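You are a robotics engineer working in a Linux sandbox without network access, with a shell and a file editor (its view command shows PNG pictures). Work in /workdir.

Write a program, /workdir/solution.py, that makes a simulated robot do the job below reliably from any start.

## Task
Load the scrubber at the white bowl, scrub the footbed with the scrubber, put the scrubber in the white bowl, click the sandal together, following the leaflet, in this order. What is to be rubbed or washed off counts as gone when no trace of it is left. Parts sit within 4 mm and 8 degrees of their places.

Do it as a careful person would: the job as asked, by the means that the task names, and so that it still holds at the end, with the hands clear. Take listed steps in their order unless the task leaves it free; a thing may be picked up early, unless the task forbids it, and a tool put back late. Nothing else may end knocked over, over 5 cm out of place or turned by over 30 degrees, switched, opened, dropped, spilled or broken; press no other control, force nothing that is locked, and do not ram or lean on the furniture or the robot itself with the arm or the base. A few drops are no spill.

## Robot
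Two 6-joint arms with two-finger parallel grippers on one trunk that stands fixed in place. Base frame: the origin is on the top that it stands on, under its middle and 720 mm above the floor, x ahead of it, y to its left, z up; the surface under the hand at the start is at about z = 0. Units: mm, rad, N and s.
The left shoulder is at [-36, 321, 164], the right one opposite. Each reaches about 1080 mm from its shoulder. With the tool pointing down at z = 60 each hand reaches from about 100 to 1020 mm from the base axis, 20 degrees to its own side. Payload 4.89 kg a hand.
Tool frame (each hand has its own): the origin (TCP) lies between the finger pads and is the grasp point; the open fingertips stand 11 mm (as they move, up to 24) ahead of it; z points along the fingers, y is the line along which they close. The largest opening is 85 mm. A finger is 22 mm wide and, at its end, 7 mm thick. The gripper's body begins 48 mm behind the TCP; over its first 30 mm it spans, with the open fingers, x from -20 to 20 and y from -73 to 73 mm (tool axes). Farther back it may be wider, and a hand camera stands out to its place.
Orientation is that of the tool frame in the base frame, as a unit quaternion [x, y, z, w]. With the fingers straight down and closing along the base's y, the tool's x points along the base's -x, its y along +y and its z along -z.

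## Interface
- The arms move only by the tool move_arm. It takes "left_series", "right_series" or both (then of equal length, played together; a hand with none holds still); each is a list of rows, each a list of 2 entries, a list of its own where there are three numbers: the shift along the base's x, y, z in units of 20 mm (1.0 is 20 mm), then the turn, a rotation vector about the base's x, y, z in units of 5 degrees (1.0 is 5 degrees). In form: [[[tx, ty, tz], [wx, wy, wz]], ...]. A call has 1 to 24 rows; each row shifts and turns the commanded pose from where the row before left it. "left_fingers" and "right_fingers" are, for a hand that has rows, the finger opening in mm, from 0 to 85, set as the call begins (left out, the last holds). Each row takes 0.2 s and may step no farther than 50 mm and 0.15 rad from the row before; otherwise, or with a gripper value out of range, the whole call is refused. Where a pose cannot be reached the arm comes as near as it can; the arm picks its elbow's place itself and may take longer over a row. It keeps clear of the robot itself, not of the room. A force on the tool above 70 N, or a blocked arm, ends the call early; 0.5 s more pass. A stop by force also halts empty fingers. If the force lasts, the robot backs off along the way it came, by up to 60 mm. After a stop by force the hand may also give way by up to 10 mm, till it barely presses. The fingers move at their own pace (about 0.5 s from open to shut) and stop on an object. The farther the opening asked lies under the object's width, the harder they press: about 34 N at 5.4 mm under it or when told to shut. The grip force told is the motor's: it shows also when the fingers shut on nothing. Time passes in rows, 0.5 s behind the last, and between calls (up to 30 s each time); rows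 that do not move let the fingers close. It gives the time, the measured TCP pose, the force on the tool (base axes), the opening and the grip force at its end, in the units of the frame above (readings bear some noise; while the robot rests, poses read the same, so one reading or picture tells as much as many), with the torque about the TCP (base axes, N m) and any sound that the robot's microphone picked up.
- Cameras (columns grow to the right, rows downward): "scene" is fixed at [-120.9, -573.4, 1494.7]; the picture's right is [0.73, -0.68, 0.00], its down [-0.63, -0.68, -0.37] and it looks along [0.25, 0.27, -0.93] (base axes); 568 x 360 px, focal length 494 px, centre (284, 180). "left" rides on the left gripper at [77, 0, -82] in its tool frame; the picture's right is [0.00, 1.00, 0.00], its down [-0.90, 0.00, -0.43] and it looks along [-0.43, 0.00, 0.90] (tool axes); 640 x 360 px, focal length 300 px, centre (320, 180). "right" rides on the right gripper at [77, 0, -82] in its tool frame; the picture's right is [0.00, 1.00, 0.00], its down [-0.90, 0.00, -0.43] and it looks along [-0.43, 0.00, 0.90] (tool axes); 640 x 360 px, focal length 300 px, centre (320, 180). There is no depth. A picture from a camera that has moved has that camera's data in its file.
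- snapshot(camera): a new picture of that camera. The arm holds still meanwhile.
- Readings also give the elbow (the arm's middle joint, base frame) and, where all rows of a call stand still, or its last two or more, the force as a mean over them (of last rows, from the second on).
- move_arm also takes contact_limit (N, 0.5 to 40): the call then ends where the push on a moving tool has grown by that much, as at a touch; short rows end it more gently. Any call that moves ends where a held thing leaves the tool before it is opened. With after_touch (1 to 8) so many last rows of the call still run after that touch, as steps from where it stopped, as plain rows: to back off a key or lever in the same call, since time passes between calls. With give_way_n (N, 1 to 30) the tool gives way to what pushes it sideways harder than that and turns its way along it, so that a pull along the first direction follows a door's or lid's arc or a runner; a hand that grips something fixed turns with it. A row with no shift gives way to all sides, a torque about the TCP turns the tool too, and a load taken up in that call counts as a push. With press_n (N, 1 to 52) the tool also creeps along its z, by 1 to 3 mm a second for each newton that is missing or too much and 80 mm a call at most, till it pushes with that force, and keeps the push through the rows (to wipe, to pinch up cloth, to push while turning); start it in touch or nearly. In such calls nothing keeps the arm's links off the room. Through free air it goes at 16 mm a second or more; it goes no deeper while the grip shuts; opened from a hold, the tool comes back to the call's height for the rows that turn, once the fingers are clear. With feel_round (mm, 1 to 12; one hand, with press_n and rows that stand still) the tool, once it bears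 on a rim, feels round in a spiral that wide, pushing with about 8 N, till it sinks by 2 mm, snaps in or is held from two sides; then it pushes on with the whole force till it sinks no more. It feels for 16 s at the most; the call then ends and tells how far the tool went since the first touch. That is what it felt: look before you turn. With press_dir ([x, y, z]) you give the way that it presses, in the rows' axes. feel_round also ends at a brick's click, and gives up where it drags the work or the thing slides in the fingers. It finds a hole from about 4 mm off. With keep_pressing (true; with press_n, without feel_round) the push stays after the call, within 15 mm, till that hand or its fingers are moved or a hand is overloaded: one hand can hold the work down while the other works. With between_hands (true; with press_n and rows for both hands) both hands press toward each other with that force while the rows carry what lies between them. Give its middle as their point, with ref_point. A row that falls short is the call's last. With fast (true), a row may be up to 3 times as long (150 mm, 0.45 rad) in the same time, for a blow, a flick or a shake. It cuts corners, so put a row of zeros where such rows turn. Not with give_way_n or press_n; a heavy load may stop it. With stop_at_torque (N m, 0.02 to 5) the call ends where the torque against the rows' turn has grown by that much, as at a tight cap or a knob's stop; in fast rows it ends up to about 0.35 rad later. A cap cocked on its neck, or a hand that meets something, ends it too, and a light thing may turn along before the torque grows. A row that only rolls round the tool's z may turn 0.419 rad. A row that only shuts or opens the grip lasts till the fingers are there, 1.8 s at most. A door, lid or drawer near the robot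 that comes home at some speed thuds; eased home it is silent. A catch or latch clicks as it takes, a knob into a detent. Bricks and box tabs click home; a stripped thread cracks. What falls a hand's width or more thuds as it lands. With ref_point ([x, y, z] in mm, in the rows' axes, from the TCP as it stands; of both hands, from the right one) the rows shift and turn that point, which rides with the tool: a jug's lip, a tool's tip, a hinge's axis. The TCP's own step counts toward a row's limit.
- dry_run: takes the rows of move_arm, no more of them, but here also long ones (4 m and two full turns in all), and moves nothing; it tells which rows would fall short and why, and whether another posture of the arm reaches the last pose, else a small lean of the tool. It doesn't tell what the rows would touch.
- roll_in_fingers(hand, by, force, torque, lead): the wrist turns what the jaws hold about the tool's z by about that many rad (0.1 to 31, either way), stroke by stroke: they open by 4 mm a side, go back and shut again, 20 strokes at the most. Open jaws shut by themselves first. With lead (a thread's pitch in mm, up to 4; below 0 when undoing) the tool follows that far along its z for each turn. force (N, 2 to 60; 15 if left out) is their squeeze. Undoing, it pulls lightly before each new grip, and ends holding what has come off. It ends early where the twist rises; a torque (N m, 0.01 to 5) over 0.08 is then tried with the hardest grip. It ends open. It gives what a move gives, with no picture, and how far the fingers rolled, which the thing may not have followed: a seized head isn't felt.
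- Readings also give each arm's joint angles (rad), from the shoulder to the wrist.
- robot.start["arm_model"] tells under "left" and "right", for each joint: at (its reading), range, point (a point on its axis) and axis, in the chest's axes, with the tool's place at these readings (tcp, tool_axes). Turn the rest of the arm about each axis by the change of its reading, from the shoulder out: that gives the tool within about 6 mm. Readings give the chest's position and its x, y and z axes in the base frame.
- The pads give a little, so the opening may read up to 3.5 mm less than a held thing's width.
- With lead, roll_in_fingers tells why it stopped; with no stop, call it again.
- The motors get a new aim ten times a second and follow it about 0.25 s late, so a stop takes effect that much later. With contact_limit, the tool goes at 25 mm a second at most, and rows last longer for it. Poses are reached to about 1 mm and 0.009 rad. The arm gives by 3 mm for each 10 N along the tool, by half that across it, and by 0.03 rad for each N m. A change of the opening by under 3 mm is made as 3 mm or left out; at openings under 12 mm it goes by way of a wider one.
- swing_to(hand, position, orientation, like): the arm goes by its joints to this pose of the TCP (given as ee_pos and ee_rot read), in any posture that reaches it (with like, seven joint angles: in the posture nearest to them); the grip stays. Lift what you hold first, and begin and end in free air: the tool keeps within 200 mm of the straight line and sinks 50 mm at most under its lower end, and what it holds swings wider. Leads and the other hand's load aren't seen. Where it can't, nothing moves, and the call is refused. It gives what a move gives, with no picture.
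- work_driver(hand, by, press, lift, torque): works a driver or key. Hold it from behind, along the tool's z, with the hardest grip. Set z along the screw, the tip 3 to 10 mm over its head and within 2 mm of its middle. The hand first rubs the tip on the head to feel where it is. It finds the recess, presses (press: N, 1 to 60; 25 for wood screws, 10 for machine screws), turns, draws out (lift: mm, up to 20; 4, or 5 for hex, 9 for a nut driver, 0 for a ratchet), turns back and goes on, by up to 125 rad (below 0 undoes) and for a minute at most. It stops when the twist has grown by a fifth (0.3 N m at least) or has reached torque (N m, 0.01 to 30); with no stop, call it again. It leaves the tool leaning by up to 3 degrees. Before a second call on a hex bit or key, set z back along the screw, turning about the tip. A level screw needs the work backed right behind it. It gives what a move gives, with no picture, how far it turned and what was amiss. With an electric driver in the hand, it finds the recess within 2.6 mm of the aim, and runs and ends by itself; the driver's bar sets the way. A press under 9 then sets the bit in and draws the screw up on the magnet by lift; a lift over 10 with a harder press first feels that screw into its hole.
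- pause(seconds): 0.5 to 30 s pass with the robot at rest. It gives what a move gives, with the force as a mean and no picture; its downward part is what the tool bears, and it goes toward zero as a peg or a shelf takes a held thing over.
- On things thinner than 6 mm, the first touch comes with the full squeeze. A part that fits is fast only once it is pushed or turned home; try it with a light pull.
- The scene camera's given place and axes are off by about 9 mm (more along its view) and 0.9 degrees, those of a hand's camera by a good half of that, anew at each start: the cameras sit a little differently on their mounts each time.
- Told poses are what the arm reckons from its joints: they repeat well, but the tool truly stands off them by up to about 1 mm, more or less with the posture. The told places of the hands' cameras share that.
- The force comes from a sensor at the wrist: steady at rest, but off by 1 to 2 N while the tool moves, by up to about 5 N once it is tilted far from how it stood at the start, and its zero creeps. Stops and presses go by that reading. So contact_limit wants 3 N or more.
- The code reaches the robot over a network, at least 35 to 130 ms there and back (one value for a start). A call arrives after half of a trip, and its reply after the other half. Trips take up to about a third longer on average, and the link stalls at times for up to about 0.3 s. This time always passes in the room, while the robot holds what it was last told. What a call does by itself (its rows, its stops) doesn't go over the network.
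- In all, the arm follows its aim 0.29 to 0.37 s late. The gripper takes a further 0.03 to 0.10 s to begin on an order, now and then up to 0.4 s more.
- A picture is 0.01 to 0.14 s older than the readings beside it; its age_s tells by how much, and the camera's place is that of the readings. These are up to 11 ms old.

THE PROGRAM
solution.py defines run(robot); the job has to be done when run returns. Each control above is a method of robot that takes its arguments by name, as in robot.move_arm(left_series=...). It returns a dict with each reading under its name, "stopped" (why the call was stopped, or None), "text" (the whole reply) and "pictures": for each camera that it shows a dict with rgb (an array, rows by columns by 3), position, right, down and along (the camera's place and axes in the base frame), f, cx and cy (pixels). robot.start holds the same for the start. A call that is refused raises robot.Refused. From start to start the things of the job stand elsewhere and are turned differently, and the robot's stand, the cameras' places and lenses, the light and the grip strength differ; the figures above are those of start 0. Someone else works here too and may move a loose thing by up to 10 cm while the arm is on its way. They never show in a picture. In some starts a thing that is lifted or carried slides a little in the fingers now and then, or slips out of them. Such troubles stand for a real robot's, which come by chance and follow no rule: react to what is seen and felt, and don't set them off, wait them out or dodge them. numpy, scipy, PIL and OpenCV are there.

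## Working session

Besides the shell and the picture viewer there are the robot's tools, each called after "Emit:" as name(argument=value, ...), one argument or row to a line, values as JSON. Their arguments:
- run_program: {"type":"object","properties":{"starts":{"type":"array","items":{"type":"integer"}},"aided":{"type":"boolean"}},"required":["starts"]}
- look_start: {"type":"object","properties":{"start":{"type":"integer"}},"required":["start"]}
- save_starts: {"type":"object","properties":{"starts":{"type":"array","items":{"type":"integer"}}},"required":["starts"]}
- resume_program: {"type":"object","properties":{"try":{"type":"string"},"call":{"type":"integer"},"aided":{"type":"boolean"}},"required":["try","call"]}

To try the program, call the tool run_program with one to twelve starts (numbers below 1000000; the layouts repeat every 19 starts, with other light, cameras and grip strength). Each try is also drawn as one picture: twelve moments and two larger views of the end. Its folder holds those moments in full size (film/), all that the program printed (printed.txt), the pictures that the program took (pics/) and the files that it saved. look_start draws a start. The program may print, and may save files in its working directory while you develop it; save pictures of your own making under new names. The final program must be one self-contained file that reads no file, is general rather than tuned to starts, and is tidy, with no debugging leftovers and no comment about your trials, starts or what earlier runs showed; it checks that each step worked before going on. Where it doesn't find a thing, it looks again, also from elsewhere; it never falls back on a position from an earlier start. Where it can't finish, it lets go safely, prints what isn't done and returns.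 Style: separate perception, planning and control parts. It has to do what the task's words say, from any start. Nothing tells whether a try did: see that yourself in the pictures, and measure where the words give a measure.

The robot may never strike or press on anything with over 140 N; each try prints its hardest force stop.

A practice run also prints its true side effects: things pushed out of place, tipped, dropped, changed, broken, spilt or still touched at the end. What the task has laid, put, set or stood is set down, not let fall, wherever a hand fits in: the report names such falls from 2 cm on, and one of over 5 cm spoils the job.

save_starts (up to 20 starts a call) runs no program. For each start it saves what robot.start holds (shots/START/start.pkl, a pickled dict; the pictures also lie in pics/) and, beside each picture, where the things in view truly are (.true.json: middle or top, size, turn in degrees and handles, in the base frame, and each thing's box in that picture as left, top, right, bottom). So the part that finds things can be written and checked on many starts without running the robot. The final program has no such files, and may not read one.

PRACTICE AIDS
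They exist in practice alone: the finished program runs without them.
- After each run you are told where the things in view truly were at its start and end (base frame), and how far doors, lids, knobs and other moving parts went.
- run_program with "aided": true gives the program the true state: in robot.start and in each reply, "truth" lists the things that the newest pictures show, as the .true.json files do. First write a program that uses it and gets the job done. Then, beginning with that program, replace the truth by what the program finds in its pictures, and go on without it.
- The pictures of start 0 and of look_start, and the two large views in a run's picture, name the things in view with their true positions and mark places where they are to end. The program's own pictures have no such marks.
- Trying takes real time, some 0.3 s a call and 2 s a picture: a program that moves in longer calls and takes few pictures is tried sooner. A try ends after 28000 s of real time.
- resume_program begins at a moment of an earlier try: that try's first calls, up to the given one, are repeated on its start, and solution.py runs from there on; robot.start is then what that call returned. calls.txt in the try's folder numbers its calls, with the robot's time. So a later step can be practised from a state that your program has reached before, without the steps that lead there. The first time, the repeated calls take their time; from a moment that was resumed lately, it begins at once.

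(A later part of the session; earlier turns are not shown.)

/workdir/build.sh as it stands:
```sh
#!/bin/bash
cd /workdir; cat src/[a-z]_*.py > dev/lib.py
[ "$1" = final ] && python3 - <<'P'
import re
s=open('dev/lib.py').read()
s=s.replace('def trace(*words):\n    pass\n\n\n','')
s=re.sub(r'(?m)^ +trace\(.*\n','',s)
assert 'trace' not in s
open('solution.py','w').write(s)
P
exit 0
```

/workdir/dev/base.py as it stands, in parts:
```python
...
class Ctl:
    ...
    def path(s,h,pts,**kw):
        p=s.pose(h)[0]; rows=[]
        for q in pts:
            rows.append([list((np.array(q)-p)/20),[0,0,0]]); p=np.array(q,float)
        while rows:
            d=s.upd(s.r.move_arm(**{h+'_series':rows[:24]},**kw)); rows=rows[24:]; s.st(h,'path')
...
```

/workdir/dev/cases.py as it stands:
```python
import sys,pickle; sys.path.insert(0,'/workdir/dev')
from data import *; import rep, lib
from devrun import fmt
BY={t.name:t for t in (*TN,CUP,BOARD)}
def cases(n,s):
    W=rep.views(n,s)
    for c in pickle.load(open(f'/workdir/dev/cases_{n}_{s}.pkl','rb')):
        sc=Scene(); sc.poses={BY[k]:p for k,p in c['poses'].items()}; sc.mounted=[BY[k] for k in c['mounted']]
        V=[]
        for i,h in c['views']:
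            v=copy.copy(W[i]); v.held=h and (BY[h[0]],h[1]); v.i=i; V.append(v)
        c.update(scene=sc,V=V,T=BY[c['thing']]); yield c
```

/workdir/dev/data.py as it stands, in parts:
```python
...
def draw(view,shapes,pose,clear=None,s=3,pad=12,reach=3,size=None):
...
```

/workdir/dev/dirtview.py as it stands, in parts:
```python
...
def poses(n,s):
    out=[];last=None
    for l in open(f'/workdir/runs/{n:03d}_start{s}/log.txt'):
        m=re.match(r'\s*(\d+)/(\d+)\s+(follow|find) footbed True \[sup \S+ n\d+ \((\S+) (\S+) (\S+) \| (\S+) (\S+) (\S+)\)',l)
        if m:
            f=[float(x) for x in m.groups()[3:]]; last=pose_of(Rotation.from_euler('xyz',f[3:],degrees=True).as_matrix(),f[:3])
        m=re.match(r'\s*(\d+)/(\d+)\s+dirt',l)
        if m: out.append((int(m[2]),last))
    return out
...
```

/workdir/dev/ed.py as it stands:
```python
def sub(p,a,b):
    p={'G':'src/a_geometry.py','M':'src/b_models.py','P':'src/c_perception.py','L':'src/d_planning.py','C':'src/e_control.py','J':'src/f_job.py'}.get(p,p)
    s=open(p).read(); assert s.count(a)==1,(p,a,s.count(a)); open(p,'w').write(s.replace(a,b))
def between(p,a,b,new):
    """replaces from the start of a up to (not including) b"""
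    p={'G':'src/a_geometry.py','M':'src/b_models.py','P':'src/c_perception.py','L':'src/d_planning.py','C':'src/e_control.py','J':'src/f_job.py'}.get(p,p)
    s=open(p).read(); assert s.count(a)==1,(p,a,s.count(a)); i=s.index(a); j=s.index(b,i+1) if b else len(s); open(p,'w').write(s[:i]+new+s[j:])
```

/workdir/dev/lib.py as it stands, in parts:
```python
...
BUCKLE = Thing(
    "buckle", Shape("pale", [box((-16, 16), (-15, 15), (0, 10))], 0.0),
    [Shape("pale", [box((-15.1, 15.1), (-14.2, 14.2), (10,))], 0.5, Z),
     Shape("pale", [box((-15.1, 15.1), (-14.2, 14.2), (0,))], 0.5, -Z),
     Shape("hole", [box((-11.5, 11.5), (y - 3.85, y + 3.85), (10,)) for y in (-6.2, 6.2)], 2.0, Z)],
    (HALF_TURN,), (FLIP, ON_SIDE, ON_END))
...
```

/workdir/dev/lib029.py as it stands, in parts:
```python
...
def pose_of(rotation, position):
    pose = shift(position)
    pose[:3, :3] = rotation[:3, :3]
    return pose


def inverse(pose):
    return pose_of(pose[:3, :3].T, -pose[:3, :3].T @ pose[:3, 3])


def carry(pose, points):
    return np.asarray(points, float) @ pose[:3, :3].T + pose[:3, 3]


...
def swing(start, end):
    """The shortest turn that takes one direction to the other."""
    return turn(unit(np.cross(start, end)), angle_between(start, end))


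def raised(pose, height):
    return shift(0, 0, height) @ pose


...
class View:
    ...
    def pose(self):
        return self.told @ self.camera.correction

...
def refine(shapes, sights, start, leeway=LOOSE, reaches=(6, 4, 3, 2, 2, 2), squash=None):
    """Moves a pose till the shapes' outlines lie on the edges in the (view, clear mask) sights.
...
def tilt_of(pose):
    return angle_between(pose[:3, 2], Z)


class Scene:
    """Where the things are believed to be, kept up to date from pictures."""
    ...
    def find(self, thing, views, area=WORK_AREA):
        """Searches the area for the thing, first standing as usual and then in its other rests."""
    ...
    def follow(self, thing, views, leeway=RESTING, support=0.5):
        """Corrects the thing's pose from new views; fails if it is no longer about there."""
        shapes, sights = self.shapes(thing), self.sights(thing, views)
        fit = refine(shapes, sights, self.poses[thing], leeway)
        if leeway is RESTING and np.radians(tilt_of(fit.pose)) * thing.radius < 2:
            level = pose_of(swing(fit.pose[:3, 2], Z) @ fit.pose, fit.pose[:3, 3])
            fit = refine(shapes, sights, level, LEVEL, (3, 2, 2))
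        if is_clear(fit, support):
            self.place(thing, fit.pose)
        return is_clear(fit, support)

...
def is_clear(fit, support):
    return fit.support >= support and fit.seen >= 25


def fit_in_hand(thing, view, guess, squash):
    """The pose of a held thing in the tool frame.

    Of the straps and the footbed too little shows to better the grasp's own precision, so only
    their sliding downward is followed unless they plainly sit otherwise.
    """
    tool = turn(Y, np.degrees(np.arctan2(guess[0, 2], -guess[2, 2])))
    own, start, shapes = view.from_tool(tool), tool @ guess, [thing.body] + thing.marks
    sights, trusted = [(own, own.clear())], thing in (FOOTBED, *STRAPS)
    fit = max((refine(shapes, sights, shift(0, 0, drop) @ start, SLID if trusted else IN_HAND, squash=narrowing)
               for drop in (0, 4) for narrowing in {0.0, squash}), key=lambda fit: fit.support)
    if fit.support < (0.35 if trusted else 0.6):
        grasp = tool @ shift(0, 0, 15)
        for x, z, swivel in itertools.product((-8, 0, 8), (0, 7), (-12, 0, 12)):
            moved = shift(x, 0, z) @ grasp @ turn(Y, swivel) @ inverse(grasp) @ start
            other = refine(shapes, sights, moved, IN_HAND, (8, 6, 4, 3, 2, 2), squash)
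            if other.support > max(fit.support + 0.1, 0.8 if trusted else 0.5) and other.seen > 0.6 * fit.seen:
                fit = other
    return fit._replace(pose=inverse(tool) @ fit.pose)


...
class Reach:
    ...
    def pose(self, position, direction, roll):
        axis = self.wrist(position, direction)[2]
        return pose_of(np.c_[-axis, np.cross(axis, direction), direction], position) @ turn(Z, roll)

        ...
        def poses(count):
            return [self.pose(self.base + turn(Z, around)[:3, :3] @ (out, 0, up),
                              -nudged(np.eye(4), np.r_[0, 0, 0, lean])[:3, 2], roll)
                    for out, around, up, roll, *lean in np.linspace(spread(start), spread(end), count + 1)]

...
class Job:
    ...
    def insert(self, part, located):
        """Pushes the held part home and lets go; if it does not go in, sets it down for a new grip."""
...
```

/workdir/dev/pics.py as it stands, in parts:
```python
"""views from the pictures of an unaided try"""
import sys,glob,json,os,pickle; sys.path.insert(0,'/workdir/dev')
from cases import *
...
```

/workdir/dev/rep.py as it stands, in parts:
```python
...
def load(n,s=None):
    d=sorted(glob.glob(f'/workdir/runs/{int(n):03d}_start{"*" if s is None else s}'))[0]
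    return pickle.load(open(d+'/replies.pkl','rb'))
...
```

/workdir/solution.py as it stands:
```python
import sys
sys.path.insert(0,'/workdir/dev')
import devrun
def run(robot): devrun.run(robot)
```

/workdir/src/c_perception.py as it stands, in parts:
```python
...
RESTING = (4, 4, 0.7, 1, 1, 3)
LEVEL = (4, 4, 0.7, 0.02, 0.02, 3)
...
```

View /workdir/v/a.png

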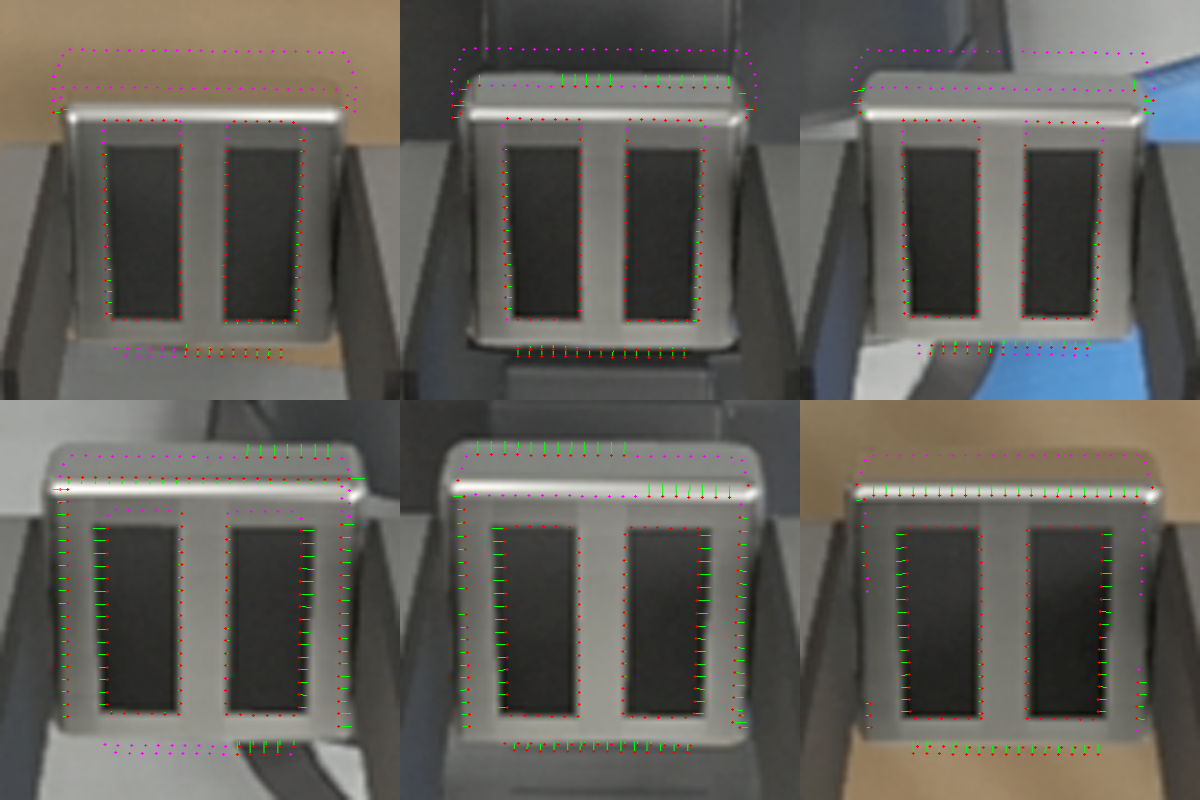

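Emit:
resume_program(
  try="028_start216",
  call=421,
  aided=true,
)

```text
start 216: the program ran to its end; ended at 981 s after 236 calls; force stops 0; side effects: none; picture: runs/030_start216/film.png
truly, at the start (base frame, mm): scrubber middle [246.0, 158.0, 43.0], turned -67.0 degrees; white bowl middle [345.0, 284.0, 30.0], turned 106.0 degrees; footbed middle [228.0, -369.0, 22.0], turned -89.0 degrees; black sandal sole middle [307.0, -61.0, 15.0], turned -86.0 degrees; blue heel pad middle [386.0, -475.0, 14.0], turned -89.0 degrees; orange arch pad middle [319.0, -461.0, 14.0], turned -89.0 degrees; green ball pad middle [382.0, -400.0, 14.0], turned -89.0 degrees; wide strap middle [350.0, -270.0, 29.0], turned 78.0 degrees; narrow strap middle [351.0, -321.0, 33.0], turned -89.0 degrees; silver buckle middle [314.0, -387.0, 13.0], turned -89.0 degrees; white wipe middle [475.0, -91.0, 30.0], its own corners [[470.0, -13.0, 26.0], [408.0, -155.0, 2.0], [522.0, -179.0, 0.0], [494.0, -19.0, 24.0]], 58% lying open; black left sandal middle [642.0, -18.0, 40.0], turned 45.0 degrees; yellow hand brush middle [520.0, 62.0, 12.0], turned -73.0 degrees; yellow tape roll middle [480.0, -48.0, 15.0], turned -50.0 degrees; steel pump dish middle [630.0, 242.0, 95.0], slid to -0.0 (shut 0.0, open 6.0); steel pump collar middle [630.0, 242.0, 48.0], turned -81.0 degrees
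truly, at the end (base frame, mm): scrubber middle [345.0, 282.0, 48.0], turned -31.0 degrees; white bowl middle [346.0, 284.0, 30.0], turned 106.0 degrees; footbed middle [309.0, -59.0, 28.0], turned -86.0 degrees; bowl top [346.0, 284.0, 5.0], turned 106.0 degrees; black sandal sole middle [308.0, -60.0, 15.0], turned -86.0 degrees; wide strap middle [308.0, -55.0, 56.0], turned -86.0 degrees; narrow strap middle [312.0, -115.0, 47.0], turned -86.0 degrees; silver buckle middle [308.0, -55.0, 90.0], turned -86.0 degrees
truly, parts that move: steel pump dish slides from 0 (shut) to 6 (open) mm: -0 at the start, -0 to -0 on the way, -0 at the end
The job is done.
```

```bash
cd /workdir; grep -h "in hand" runs/02[0-9]_*/log.txt runs/030*/log.txt | grep -E "buckle|pad|scrubber" | sed -E 's/.*in hand (.*) \[sup ([0-9.]+) .*\)( sq(.*))?\]/\1 \2 \4/' | awk '{n=$1; s=$(NF); if ($1=="buckle"||$1=="scrubber") {sup=$2; sq=$3} else {sup=$3; sq=$4}; c[n]++; a[n]+=sup; q[n]+=sq; if(sq>mx[n])mx[n]=sq; if(sq<mn[n])mn[n]=sq} END{for(n in c) print n,c[n],a[n]/c[n],q[n]/c[n],mn[n],mx[n]}'; grep -H -E "in hand buckle|grip buckle" runs/02[0-9]_*/log.txt | sed 's/runs\///; s/\/log.txt//' | cut -c1-130 | head -120
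```

```text
orange 104 0.902404 0.0178846 -0.01 0.03
scrubber 271 0.630923 -0.0173801  0.02
buckle 76 0.725921 0.00657895  0.02
blue 87 0.89092 0.0191954  0.04
green 91 0.964615 0.0269231  0.04
020_start101:406/76  grip buckle (342.3 -403.7 32.5 | -180.0 -0.0 -136.0) 0.4 22.8 0.1 [-0.2, 0.5, 1.0]
020_start101:432/81  grip buckle (421.1 -421.5 33.2 | -180.0 0.0 143.6) 0.5 31.9 24.6 [-0.3, 0.8, 0.9]
020_start101:435/82  in hand buckle [sup 0.73 n137 (0.8 -0.0 25.0 | -179.9 0.1 -89.9) sq0.01]
020_start101:439/83  in hand buckle [sup 0.71 n136 (0.3 0.0 25.6 | -179.8 0.2 -89.8)]
020_start101:442/84  in hand buckle [sup 0.73 n135 (-0.1 0.0 26.1 | -179.5 0.3 -89.8) sq-0.00]
020_start102:564/97  grip buckle (313.6 -386.1 33.1 | -180.0 0.0 -178.6) 0.5 32.0 21.9 [1.4, 0.0, -0.6]
020_start102:567/98  in hand buckle [sup 0.81 n132 (0.1 0.0 24.7 | 180.0 0.0 -90.0) sq0.01]
020_start102:571/99  in hand buckle [sup 0.73 n133 (0.3 -0.0 24.5 | 179.8 0.1 -90.1) sq0.01]
020_start102:574/100 in hand buckle [sup 0.65 n133 (0.5 -0.0 24.2 | 179.7 0.1 -90.0) sq0.02]
020_start103:332/63  grip buckle (364.4 -361.9 33.2 | -180.0 -0.0 -178.2) 0.5 32.0 19.5 [0.3, -0.2, 0.1]
020_start103:335/64  in hand buckle [sup 0.84 n124 (-0.2 -0.0 25.2 | 179.9 -0.0 89.9) sq0.01]
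020_start103:339/65  in hand buckle [sup 0.68 n127 (0.5 -0.1 26.9 | 179.8 -0.1 90.0) sq0.02]
020_start103:342/66  in hand buckle [sup 0.64 n125 (0.3 -0.0 27.3 | 179.7 -0.1 90.0) sq0.02]
020_start104:335/63  grip buckle (351.6 -420.7 34.2 | 180.0 0.0 164.5) 0.2 30.0 44.6 [-0.5, 0.2, 0.6]
020_start104:338/64  in hand buckle [sup 0.76 n117 (-1.1 -0.1 26.9 | -179.9 -0.9 -179.6)]
020_start104:342/65  in hand buckle [sup 0.76 n117 (-1.2 -0.1 27.2 | -180.0 -1.1 -179.6) sq-0.00]
020_start104:345/66  in hand buckle [sup 0.64 n117 (-1.1 -0.1 27.0 | 179.9 -1.1 -179.5) sq-0.00]
020_start105:380/71  grip buckle (328.0 -420.8 33.8 | 180.0 0.0 177.1) 0.2 32.0 20.4 [-0.1, 0.1, 0.7]
020_start105:383/72  in hand buckle [sup 0.81 n134 (0.3 -0.0 25.8 | 179.6 -0.0 -90.0) sq0.01]
020_start105:387/73  in hand buckle [sup 0.74 n135 (0.5 -0.0 25.6 | 179.4 -0.0 -90.0) sq0.01]
020_start105:390/74  in hand buckle [sup 0.62 n134 (0.6 -0.0 25.5 | 179.4 -0.1 -90.1) sq0.01]
020_start106:412/79  grip buckle (353.8 -425.4 33.4 | -180.0 0.0 180.0) 0.3 32.0 32.7 [0.0, 0.2, 1.0]
020_start106:415/80  in hand buckle [sup 0.73 n151 (0.2 -0.0 24.4 | 179.7 -0.0 90.0) sq0.01]
020_start106:419/81  in hand buckle [sup 0.65 n151 (0.3 0.0 24.3 | 179.7 -0.0 90.0) sq0.01]
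020_start106:422/82  in hand buckle [sup 0.66 n150 (0.3 -0.0 24.3 | 179.6 -0.0 90.0) sq0.02]
021_start107:334/63  grip buckle (364.6 -409.7 34.7 | 180.0 -10.0 87.3) 0.5 30.0 29.6 [0.1, 1.5, -0.6]
021_start107:337/64  in hand buckle [sup 0.79 n141 (-1.8 0.0 28.2 | 179.9 9.6 -179.8) sq-0.01]
021_start107:341/65  in hand buckle [sup 0.82 n141 (-2.1 -0.0 28.5 | 179.7 9.8 -179.8) sq-0.01]
021_start107:344/66  in hand buckle [sup 0.67 n141 (-2.0 -0.0 28.5 | 179.6 9.7 -179.8) sq-0.01]
021_start108:315/63  grip buckle (377.2 -474.0 32.4 | 180.0 -0.0 -178.7) 0.4 32.0 27.6 [-0.2, -0.1, -0.4]
021_start108:341/68  grip buckle (376.0 -473.0 33.2 | 180.0 0.0 89.8) 0.6 30.1 29.7 [-1.0, 0.5, -0.1]
021_start108:344/69  in hand buckle [sup 0.73 n127 (-1.1 -0.0 25.6 | 180.0 -0.7 -179.8) sq-0.01]
021_start108:348/70  in hand buckle [sup 0.59 n130 (-0.7 -0.0 29.7 | -179.8 -0.6 180.0) sq-0.01]
021_start108:351/71  in hand buckle [sup 0.59 n132 (-0.7 -0.0 29.6 | -179.7 -0.7 180.0) sq-0.01]
021_start109:354/68  grip buckle (341.2 -347.9 33.2 | 180.0 0.0 179.6) 0.2 31.9 29.0 [0.2, -0.3, 1.0]
021_start109:357/69  in hand buckle [sup 0.67 n150 (0.4 -0.0 24.8 | -179.7 -0.2 89.8) sq0.02]
021_start109:361/70  in hand buckle [sup 0.64 n150 (0.1 -0.0 25.0 | -179.9 -0.4 89.9) sq0.01]
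021_start109:364/71  in hand buckle [sup 0.61 n150 (0.3 -0.0 24.8 | -179.8 -0.4 89.9) sq0.01]
021_start110:431/85  grip buckle (351.1 -393.7 33.3 | 180.0 -0.0 135.6) 0.2 32.0 28.3 [-0.3, -0.5, 0.9]
021_start110:434/86  in hand buckle [sup 0.69 n152 (0.2 0.0 25.3 | 179.7 -0.2 -89.8) sq0.01]
021_start110:438/87  in hand buckle [sup 0.65 n152 (0.3 -0.0 25.2 | 179.6 -0.2 -89.9) sq0.01]
021_start110:441/88  in hand buckle [sup 0.62 n152 (0.5 -0.0 25.0 | 179.5 -0.1 -89.8) sq0.01]
021_start111:361/68  grip buckle (352.3 -365.8 33.2 | 180.0 0.0 -175.7) 0.2 25.2 0.1 [0.4, -0.8, 1.0]
021_start111:387/73  grip buckle (398.2 -395.6 33.4 | 180.0 0.0 82.2) 0.1 30.0 28.9 [0.1, -0.9, 1.3]
021_start111:390/74  in hand buckle [sup 0.76 n131 (-0.3 0.1 25.4 | 179.7 -0.4 -179.3) sq-0.01]
021_start111:394/75  in hand buckle [sup 0.75 n131 (-0.1 0.0 25.2 | 179.5 -0.5 -179.2) sq-0.01]
021_start111:397/76  in hand buckle [sup 0.74 n132 (0.0 0.0 25.1 | 179.5 -0.6 -179.2) sq-0.01]
021_start112:332/63  grip buckle (362.3 -363.6 33.1 | 180.0 0.0 -178.9) 0.2 32.0 42.1 [-0.2, -0.1, 0.2]
021_start112:335/64  in hand buckle [sup 0.74 n144 (0.2 -0.0 24.8 | -179.9 0.1 -90.0) sq0.02]
021_start112:339/65  in hand buckle [sup 0.64 n144 (-0.3 0.0 25.6 | -179.9 -0.0 -90.0) sq0.01]
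021_start112:342/66  in hand buckle [sup 0.66 n144 (-0.4 -0.0 25.5 | -179.4 -0.0 -90.0) sq0.01]
021_start113:460/81  grip buckle (322.7 -365.1 33.5 | -180.0 -0.0 176.7) 0.3 32.0 35.0 [-0.9, 0.7, 0.0]
021_start113:463/82  in hand buckle [sup 0.77 n151 (0.7 0.0 24.7 | -180.0 -0.2 -89.5) sq0.01]
021_start113:467/83  in hand buckle [sup 0.68 n151 (0.8 0.0 24.6 | 180.0 -0.3 -89.6) sq0.01]
021_start113:470/84  in hand buckle [sup 0.65 n151 (0.3 0.0 25.1 | -179.8 -0.4 -89.6) sq0.01]
021_start114:415/77  grip buckle (344.0 -420.7 33.7 | -180.0 -0.0 148.2) 0.4 32.0 23.3 [-0.8, -0.3, 0.5]
021_start114:418/78  in hand buckle [sup 0.81 n145 (0.8 0.0 24.6 | 179.9 0.1 89.9) sq0.01]
021_start114:422/79  in hand buckle [sup 0.72 n145 (1.0 0.0 24.3 | -180.0 0.2 89.8) sq0.01]
021_start114:425/80  in hand buckle [sup 0.72 n145 (0.7 0.0 24.7 | 179.9 0.2 89.9) sq0.00]
021_start116:371/69  grip buckle (333.5 -378.7 33.4 | -180.0 0.0 179.8) 0.5 32.1 33.9 [-0.2, 0.0, 1.1]
021_start116:374/70  in hand buckle [sup 0.79 n129 (0.3 -0.0 25.0 | -179.9 0.1 -90.3) sq0.01]
021_start116:378/71  in hand buckle [sup 0.69 n130 (-0.1 0.0 25.4 | -179.6 0.0 -90.5) sq0.00]
021_start116:381/72  in hand buckle [sup 0.73 n129 (-0.3 0.1 25.5 | -179.4 0.1 -90.6) sq0.01]
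021_start117:354/66  grip buckle (354.9 -422.4 32.7 | -180.0 -0.0 -138.7) 0.2 31.9 30.3 [0.6, -0.2, 0.8]
021_start117:357/67  in hand buckle [sup 0.72 n136 (0.0 0.0 25.3 | -179.9 0.0 90.1)]
021_start117:361/68  in hand buckle [sup 0.71 n138 (0.2 0.0 25.0 | 179.9 -0.1 90.1)]
021_start117:364/69  in hand buckle [sup 0.77 n138 (0.2 0.0 25.0 | 179.9 -0.1 90.1) sq0.00]
021_start118:443/79  grip buckle (319.0 -403.6 33.9 | -180.0 0.0 164.6) 0.1 32.0 21.3 [0.5, -0.8, 0.2]
021_start118:446/80  in hand buckle [sup 0.92 n139 (0.3 0.0 24.8 | 179.8 0.0 -89.9) sq0.01]
021_start118:450/81  in hand buckle [sup 0.79 n139 (0.4 0.0 24.6 | 179.7 0.1 -89.9) sq0.02]
021_start118:453/82  in hand buckle [sup 0.65 n139 (0.6 0.0 24.4 | 179.7 0.1 -89.9) sq0.02]
022_start122:321/65  grip buckle (365.2 -360.8 33.0 | -180.0 0.0 -178.6) 0.3 32.0 29.0 [0.6, 0.2, 0.1]
022_start122:349/70  grip buckle (364.4 -360.5 33.6 | 180.0 0.0 90.7) 0.4 22.5 0.0 [0.9, 0.3, 0.1]
022_start122:375/75  grip buckle (379.0 -287.6 34.4 | 180.0 -10.0 101.2) 0.3 30.0 29.4 [-0.1, -0.4, -0.3]
022_start122:378/76  in hand buckle [sup 0.85 n144 (-0.7 -0.0 27.4 | 179.8 9.7 -179.8) sq-0.01]
022_start122:382/77  in hand buckle [sup 0.79 n144 (-0.6 -0.1 27.2 | 179.3 9.6 -179.9) sq-0.00]
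022_start122:385/78  in hand buckle [sup 0.67 n144 (-0.6 -0.1 27.2 | 179.2 9.4 -179.8) sq-0.00]
022_start127:301/62  grip buckle (376.7 -473.7 33.4 | 180.0 0.0 -179.4) 0.3 32.4 40.0 [-0.1, -0.5, 1.1]
022_start127:304/63  in hand buckle [sup 0.79 n148 (0.5 -0.1 25.3 | 179.8 0.4 -89.6) sq0.01]
022_start127:308/64  in hand buckle [sup 0.70 n148 (0.6 -0.1 25.1 | 179.6 0.6 -89.4) sq0.02]
022_start127:311/65  in hand buckle [sup 0.74 n149 (0.8 -0.1 24.8 | 179.5 0.7 -89.4) sq0.02]
022_start131:356/72  grip buckle (362.8 -362.8 32.0 | 180.0 -0.0 -178.9) 0.1 32.0 31.0 [-0.4, -0.3, 0.5]
022_start131:359/73  in hand buckle [sup 0.76 n156 (-0.3 0.1 25.4 | 179.8 -0.1 -90.0) sq0.01]
022_start131:363/74  in hand buckle [sup 0.76 n155 (0.4 0.0 26.6 | -180.0 -0.0 -90.0) sq0.02]
022_start131:366/75  in hand buckle [sup 0.76 n154 (0.5 0.0 26.5 | -179.9 0.0 -90.0) sq0.02]
023_start128:270/56  grip buckle (341.4 -348.5 32.2 | 180.0 -0.0 179.8) 0.3 32.0 31.3 [0.9, -0.5, 0.6]
023_start128:273/57  in hand buckle [sup 0.72 n134 (-1.1 0.1 25.9 | 179.5 0.0 -89.8) sq0.01]
023_start128:301/62  grip buckle (179.9 -2.4 58.8 | -180.0 20.0 -173.2) 0.4 30.0 32.3 [1.2, -0.6, 0.2]
023_start128:304/63  in hand buckle [sup 0.91 n115 (3.1 0.0 27.9 | 179.7 -17.7 -179.6) sq0.01]
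023_start128:308/64  in hand buckle [sup 0.77 n111 (1.6 0.1 29.2 | 179.8 -20.5 -179.7) sq-0.01]
023_start128:311/65  in hand buckle [sup 0.78 n111 (1.5 0.1 29.2 | 179.9 -20.6 -179.8) sq-0.01]
027_start202:345/65  grip buckle (367.1 -405.7 33.3 | 180.0 0.0 177.1) 0.1 31.9 35.1 [0.3, 0.4, 0.4]
027_start202:348/66  in hand buckle [sup 0.81 n148 (0.2 -0.1 25.1 | 179.9 0.2 -90.4) sq0.01]
027_start202:352/67  in hand buckle [sup 0.71 n148 (0.1 -0.1 25.2 | 179.8 0.2 -90.5) sq0.01]
027_start207:337/65  grip buckle (363.1 -364.8 33.5 | 180.0 0.0 -179.2) 0.4 31.9 20.3 [0.0, -0.5, 1.0]
027_start207:340/66  in hand buckle [sup 0.82 n132 (-0.4 -0.0 25.3 | 179.9 0.1 -89.8) sq0.01]
027_start207:344/67  in hand buckle [sup 0.70 n132 (-0.8 -0.0 25.7 | -180.0 0.1 -89.8)]
027_start208:402/77  grip buckle (324.1 -363.9 33.6 | 180.0 0.0 176.5) 0.2 31.9 29.8 [0.7, 0.1, 0.2]
027_start208:405/78  in hand buckle [sup 0.71 n154 (0.3 0.1 24.9 | 179.8 -0.5 -89.7) sq0.01]
027_start208:409/79  in hand buckle [sup 0.65 n152 (-0.0 0.1 25.4 | 179.9 -0.5 -89.7) sq0.00]
029_start214:423/82  grip buckle (330.7 -376.8 32.6 | -180.0 -0.0 -177.4) 0.3 31.9 32.5 [0.5, 0.5, 0.3]
029_start214:426/83  in hand buckle [sup 0.75 n134 (0.5 0.0 25.0 | -179.9 0.2 89.8) sq0.01]
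029_start214:430/84  in hand buckle [sup 0.74 n133 (0.4 0.0 25.1 | -179.9 0.2 89.7) sq0.02]
029_start216:402/75  grip buckle (314.2 -386.4 33.4 | -180.0 0.0 -178.8) 0.5 32.0 41.1 [1.1, -0.5, 0.1]
029_start216:405/76  in hand buckle [sup 0.80 n141 (0.3 -0.0 25.9 | 179.9 0.1 -90.2) sq0.01]
029_start216:409/77  in hand buckle [sup 0.71 n140 (0.4 -0.0 25.7 | 179.7 -0.0 -90.3) sq0.01]
```

```bash
cd /workdir; grep -h "in hand scrubber" runs/02[0-9]_*/log.txt | grep -o "sq.*]" | sort | uniq -c | sort -k2 | head -20; python3 - <<'E'
import sys; sys.path.insert(0,'dev')
from ed import *
sub('P','''        if leeway is RESTING and np.radians(tilt_of(fit.pose)) * thing.radius < 2:
            level = pose_of(swing(fit.pose[:3, 2], Z) @ fit.pose, fit.pose[:3, 3])
            fit = refine(shapes, sights, level, LEVEL, (3, 2, 2))
''','''        if leeway is RESTING and np.abs(thing.body.corners[:, :2] @ fit.pose[2, :2]).max() < 2.2:
            level = pose_of(swing(fit.pose[:3, 2], Z) @ fit.pose, fit.pose[:3, 3])
            fit = refine(shapes, sights, level, LEVEL, (3, 2, 2))
''')
E
./build.sh; cat > /tmp/t.py <<'E'
import sys,glob; sys.path.insert(0,'/workdir/dev')
from pics import *
W=pickle.load(open('/tmp/W214.pkl','rb')); sc=Scene()
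print(sc.find(BUCKLE,W[72:76]),fmt(sc.poses[BUCKLE]))
print(sc.follow(BUCKLE,[W[78]]),fmt(sc.poses[BUCKLE]))
ims=[]
for k in (79,80,81,82,83,84):
    v=W[k]; v.opening=30.; v.cache.pop('hand',None)
    if k==79:
        tool=raised(v.tool,-45); g=inverse(tool)@sc.poses[BUCKLE]; g[1,3]=0; print('guess',fmt(g),fmt(v.tool))
    f=fit_in_hand(BUCKLE,v,g,0.); print(k,fmt(f),fmt(v.tool),fmt(v.tool@f.pose))
    if is_clear(f,.45): g=f.pose
    ims.append(cv2.resize(draw(v,[BUCKLE.body]+BUCKLE.marks,v.tool@g,size=(400,400)),(400,400)))
for k in (72,73,74,75,78): ims.append(cv2.resize(draw(W[k],[BUCKLE.body]+BUCKLE.marks,sc.poses[BUCKLE],size=(400,400)),(400,400)))
cv2.imwrite('/workdir/v/a.png',cv2.resize(np.vstack([np.hstack(ims[:5]),np.hstack(ims[6:])]),None,fx=.7,fy=.7))
E
python3 /tmp/t.py
```

```text
      4 sq-0.00]
     90 sq-0.01]
    130 sq-0.02]
     36 sq-0.03]
      4 sq-0.04]
      1 sq0.00]
      1 sq0.01]
      1 sq0.02]
True (344.3 -440.4 7.4 | 1.5 5.6 98.9)
True (344.4 -440.2 7.9 | -0.0 0.0 99.5)
guess (0.2 0.0 26.7 | 178.8 -4.7 0.0) (345.4 -442.4 79.4 | -178.8 -4.7 99.4)
79 [sup 0.71 n123 (-0.4 0.2 27.2 | 178.7 -4.2 0.2) sq-0.01] (345.4 -442.4 79.4 | -178.8 -4.7 99.4) (344.7 -440.7 52.3 | -0.1 -0.4 99.3)
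80 [sup 0.77 n122 (-0.5 0.2 27.3 | 178.7 -4.1 0.2) sq-0.01] (250.0 -41.8 127.2 | 179.8 -11.5 162.7) (245.3 -40.1 100.4 | -1.5 -7.4 162.5)
81 [sup 0.75 n121 (-1.7 0.1 28.5 | 179.2 -3.1 0.1) sq-0.02] (266.9 11.1 170.1 | -179.6 -11.5 162.6) (263.0 12.2 141.8 | -0.4 -8.3 162.5)
82 [sup 0.65 n121 (-1.6 0.1 28.4 | 179.4 -3.0 0.1) sq-0.02] (234.1 -92.7 168.7 | -179.6 -11.5 162.6) (230.1 -91.6 140.6 | -0.1 -8.4 162.5)
83 [sup 0.76 n121 (-1.5 0.1 28.4 | 179.5 -2.9 0.2) sq-0.02] (246.4 -38.8 145.1 | -179.2 -21.9 162.2) (237.5 -36.4 118.3 | 0.4 -19.0 162.1)
84 [sup 0.78 n122 (-0.4 0.0 27.0 | 180.0 -3.4 0.0) sq-0.01] (349.9 -450.0 76.9 | -179.5 -10.5 149.8) (345.9 -447.9 50.3 | 0.5 -7.1 149.8)
```

View /workdir/v/a.png

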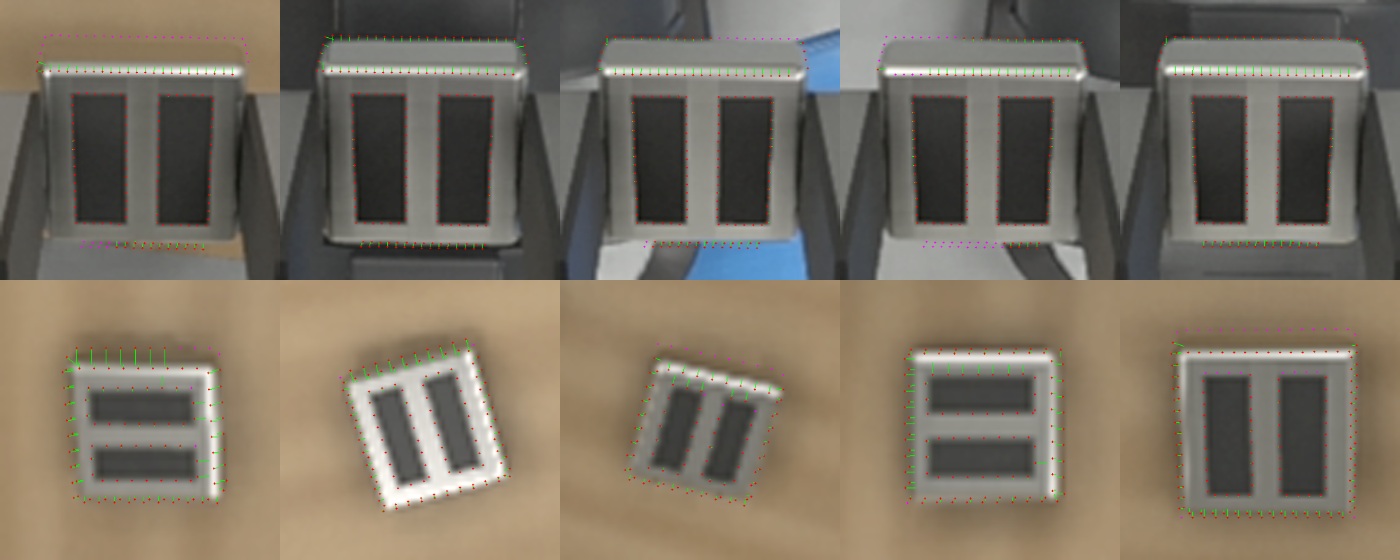

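```bash
cd /workdir; python3 - <<'E'
import sys; sys.path.insert(0,'dev')
from ed import *
sub('P','''        if leeway is RESTING and np.abs(thing.body.corners[:, :2] @ fit.pose[2, :2]).max() < 2.2:
            level = pose_of(swing(fit.pose[:3, 2], Z) @ fit.pose, fit.pose[:3, 3])
            fit = refine(shapes, sights, level, LEVEL, (3, 2, 2))
''','''        level = pose_of(swing(fit.pose[:3, 2], Z) @ fit.pose, fit.pose[:3, 3])
        if leeway is RESTING and np.linalg.norm(carry(fit.pose - level, thing.body.corners), axis=1).max() < 2.3:
            fit = refine(shapes, sights, level, LEVEL, (3, 2, 2))
''')
sub('P','''            if other.support > max(fit.support + 0.1, 0.8 if trusted else 0.5) and other.seen > 0.6 * fit.seen:
                fit = other
''','''            better = other.support > max(fit.support + 0.1, 0.8 if trusted else 0.5)
            if better and other.seen > 0.6 * fit.seen and other.squash > -0.05:
                fit = other
''')
E
./build.sh final; python3 /tmp/t.py | head -4; python3 - <<'E'
import sys; sys.path.insert(0,'/workdir')
import solution as s, numpy as np
print(s.swing(s.Z,s.Z), s.swing(-s.Z,s.Z))
E
awk 'length>118' solution.py; cp solution.py dev/sol031.py
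```

```text
True (344.3 -440.4 7.4 | 1.5 5.6 98.9)
True (344.4 -440.2 7.9 | -0.0 0.0 99.5)
guess (0.2 0.0 26.7 | 178.8 -4.7 0.0) (345.4 -442.4 79.4 | -178.8 -4.7 99.4)
79 [sup 0.71 n123 (-0.4 0.2 27.2 | 178.7 -4.2 0.2) sq-0.01] (345.4 -442.4 79.4 | -178.8 -4.7 99.4) (344.7 -440.7 52.3 | -0.1 -0.4 99.3)
[[1. 0. 0. 0.]
 [0. 1. 0. 0.]
 [0. 0. 1. 0.]
 [0. 0. 0. 1.]] [[1. 0. 0. 0.]
 [0. 1. 0. 0.]
 [0. 0. 1. 0.]
 [0. 0. 0. 1.]]
```

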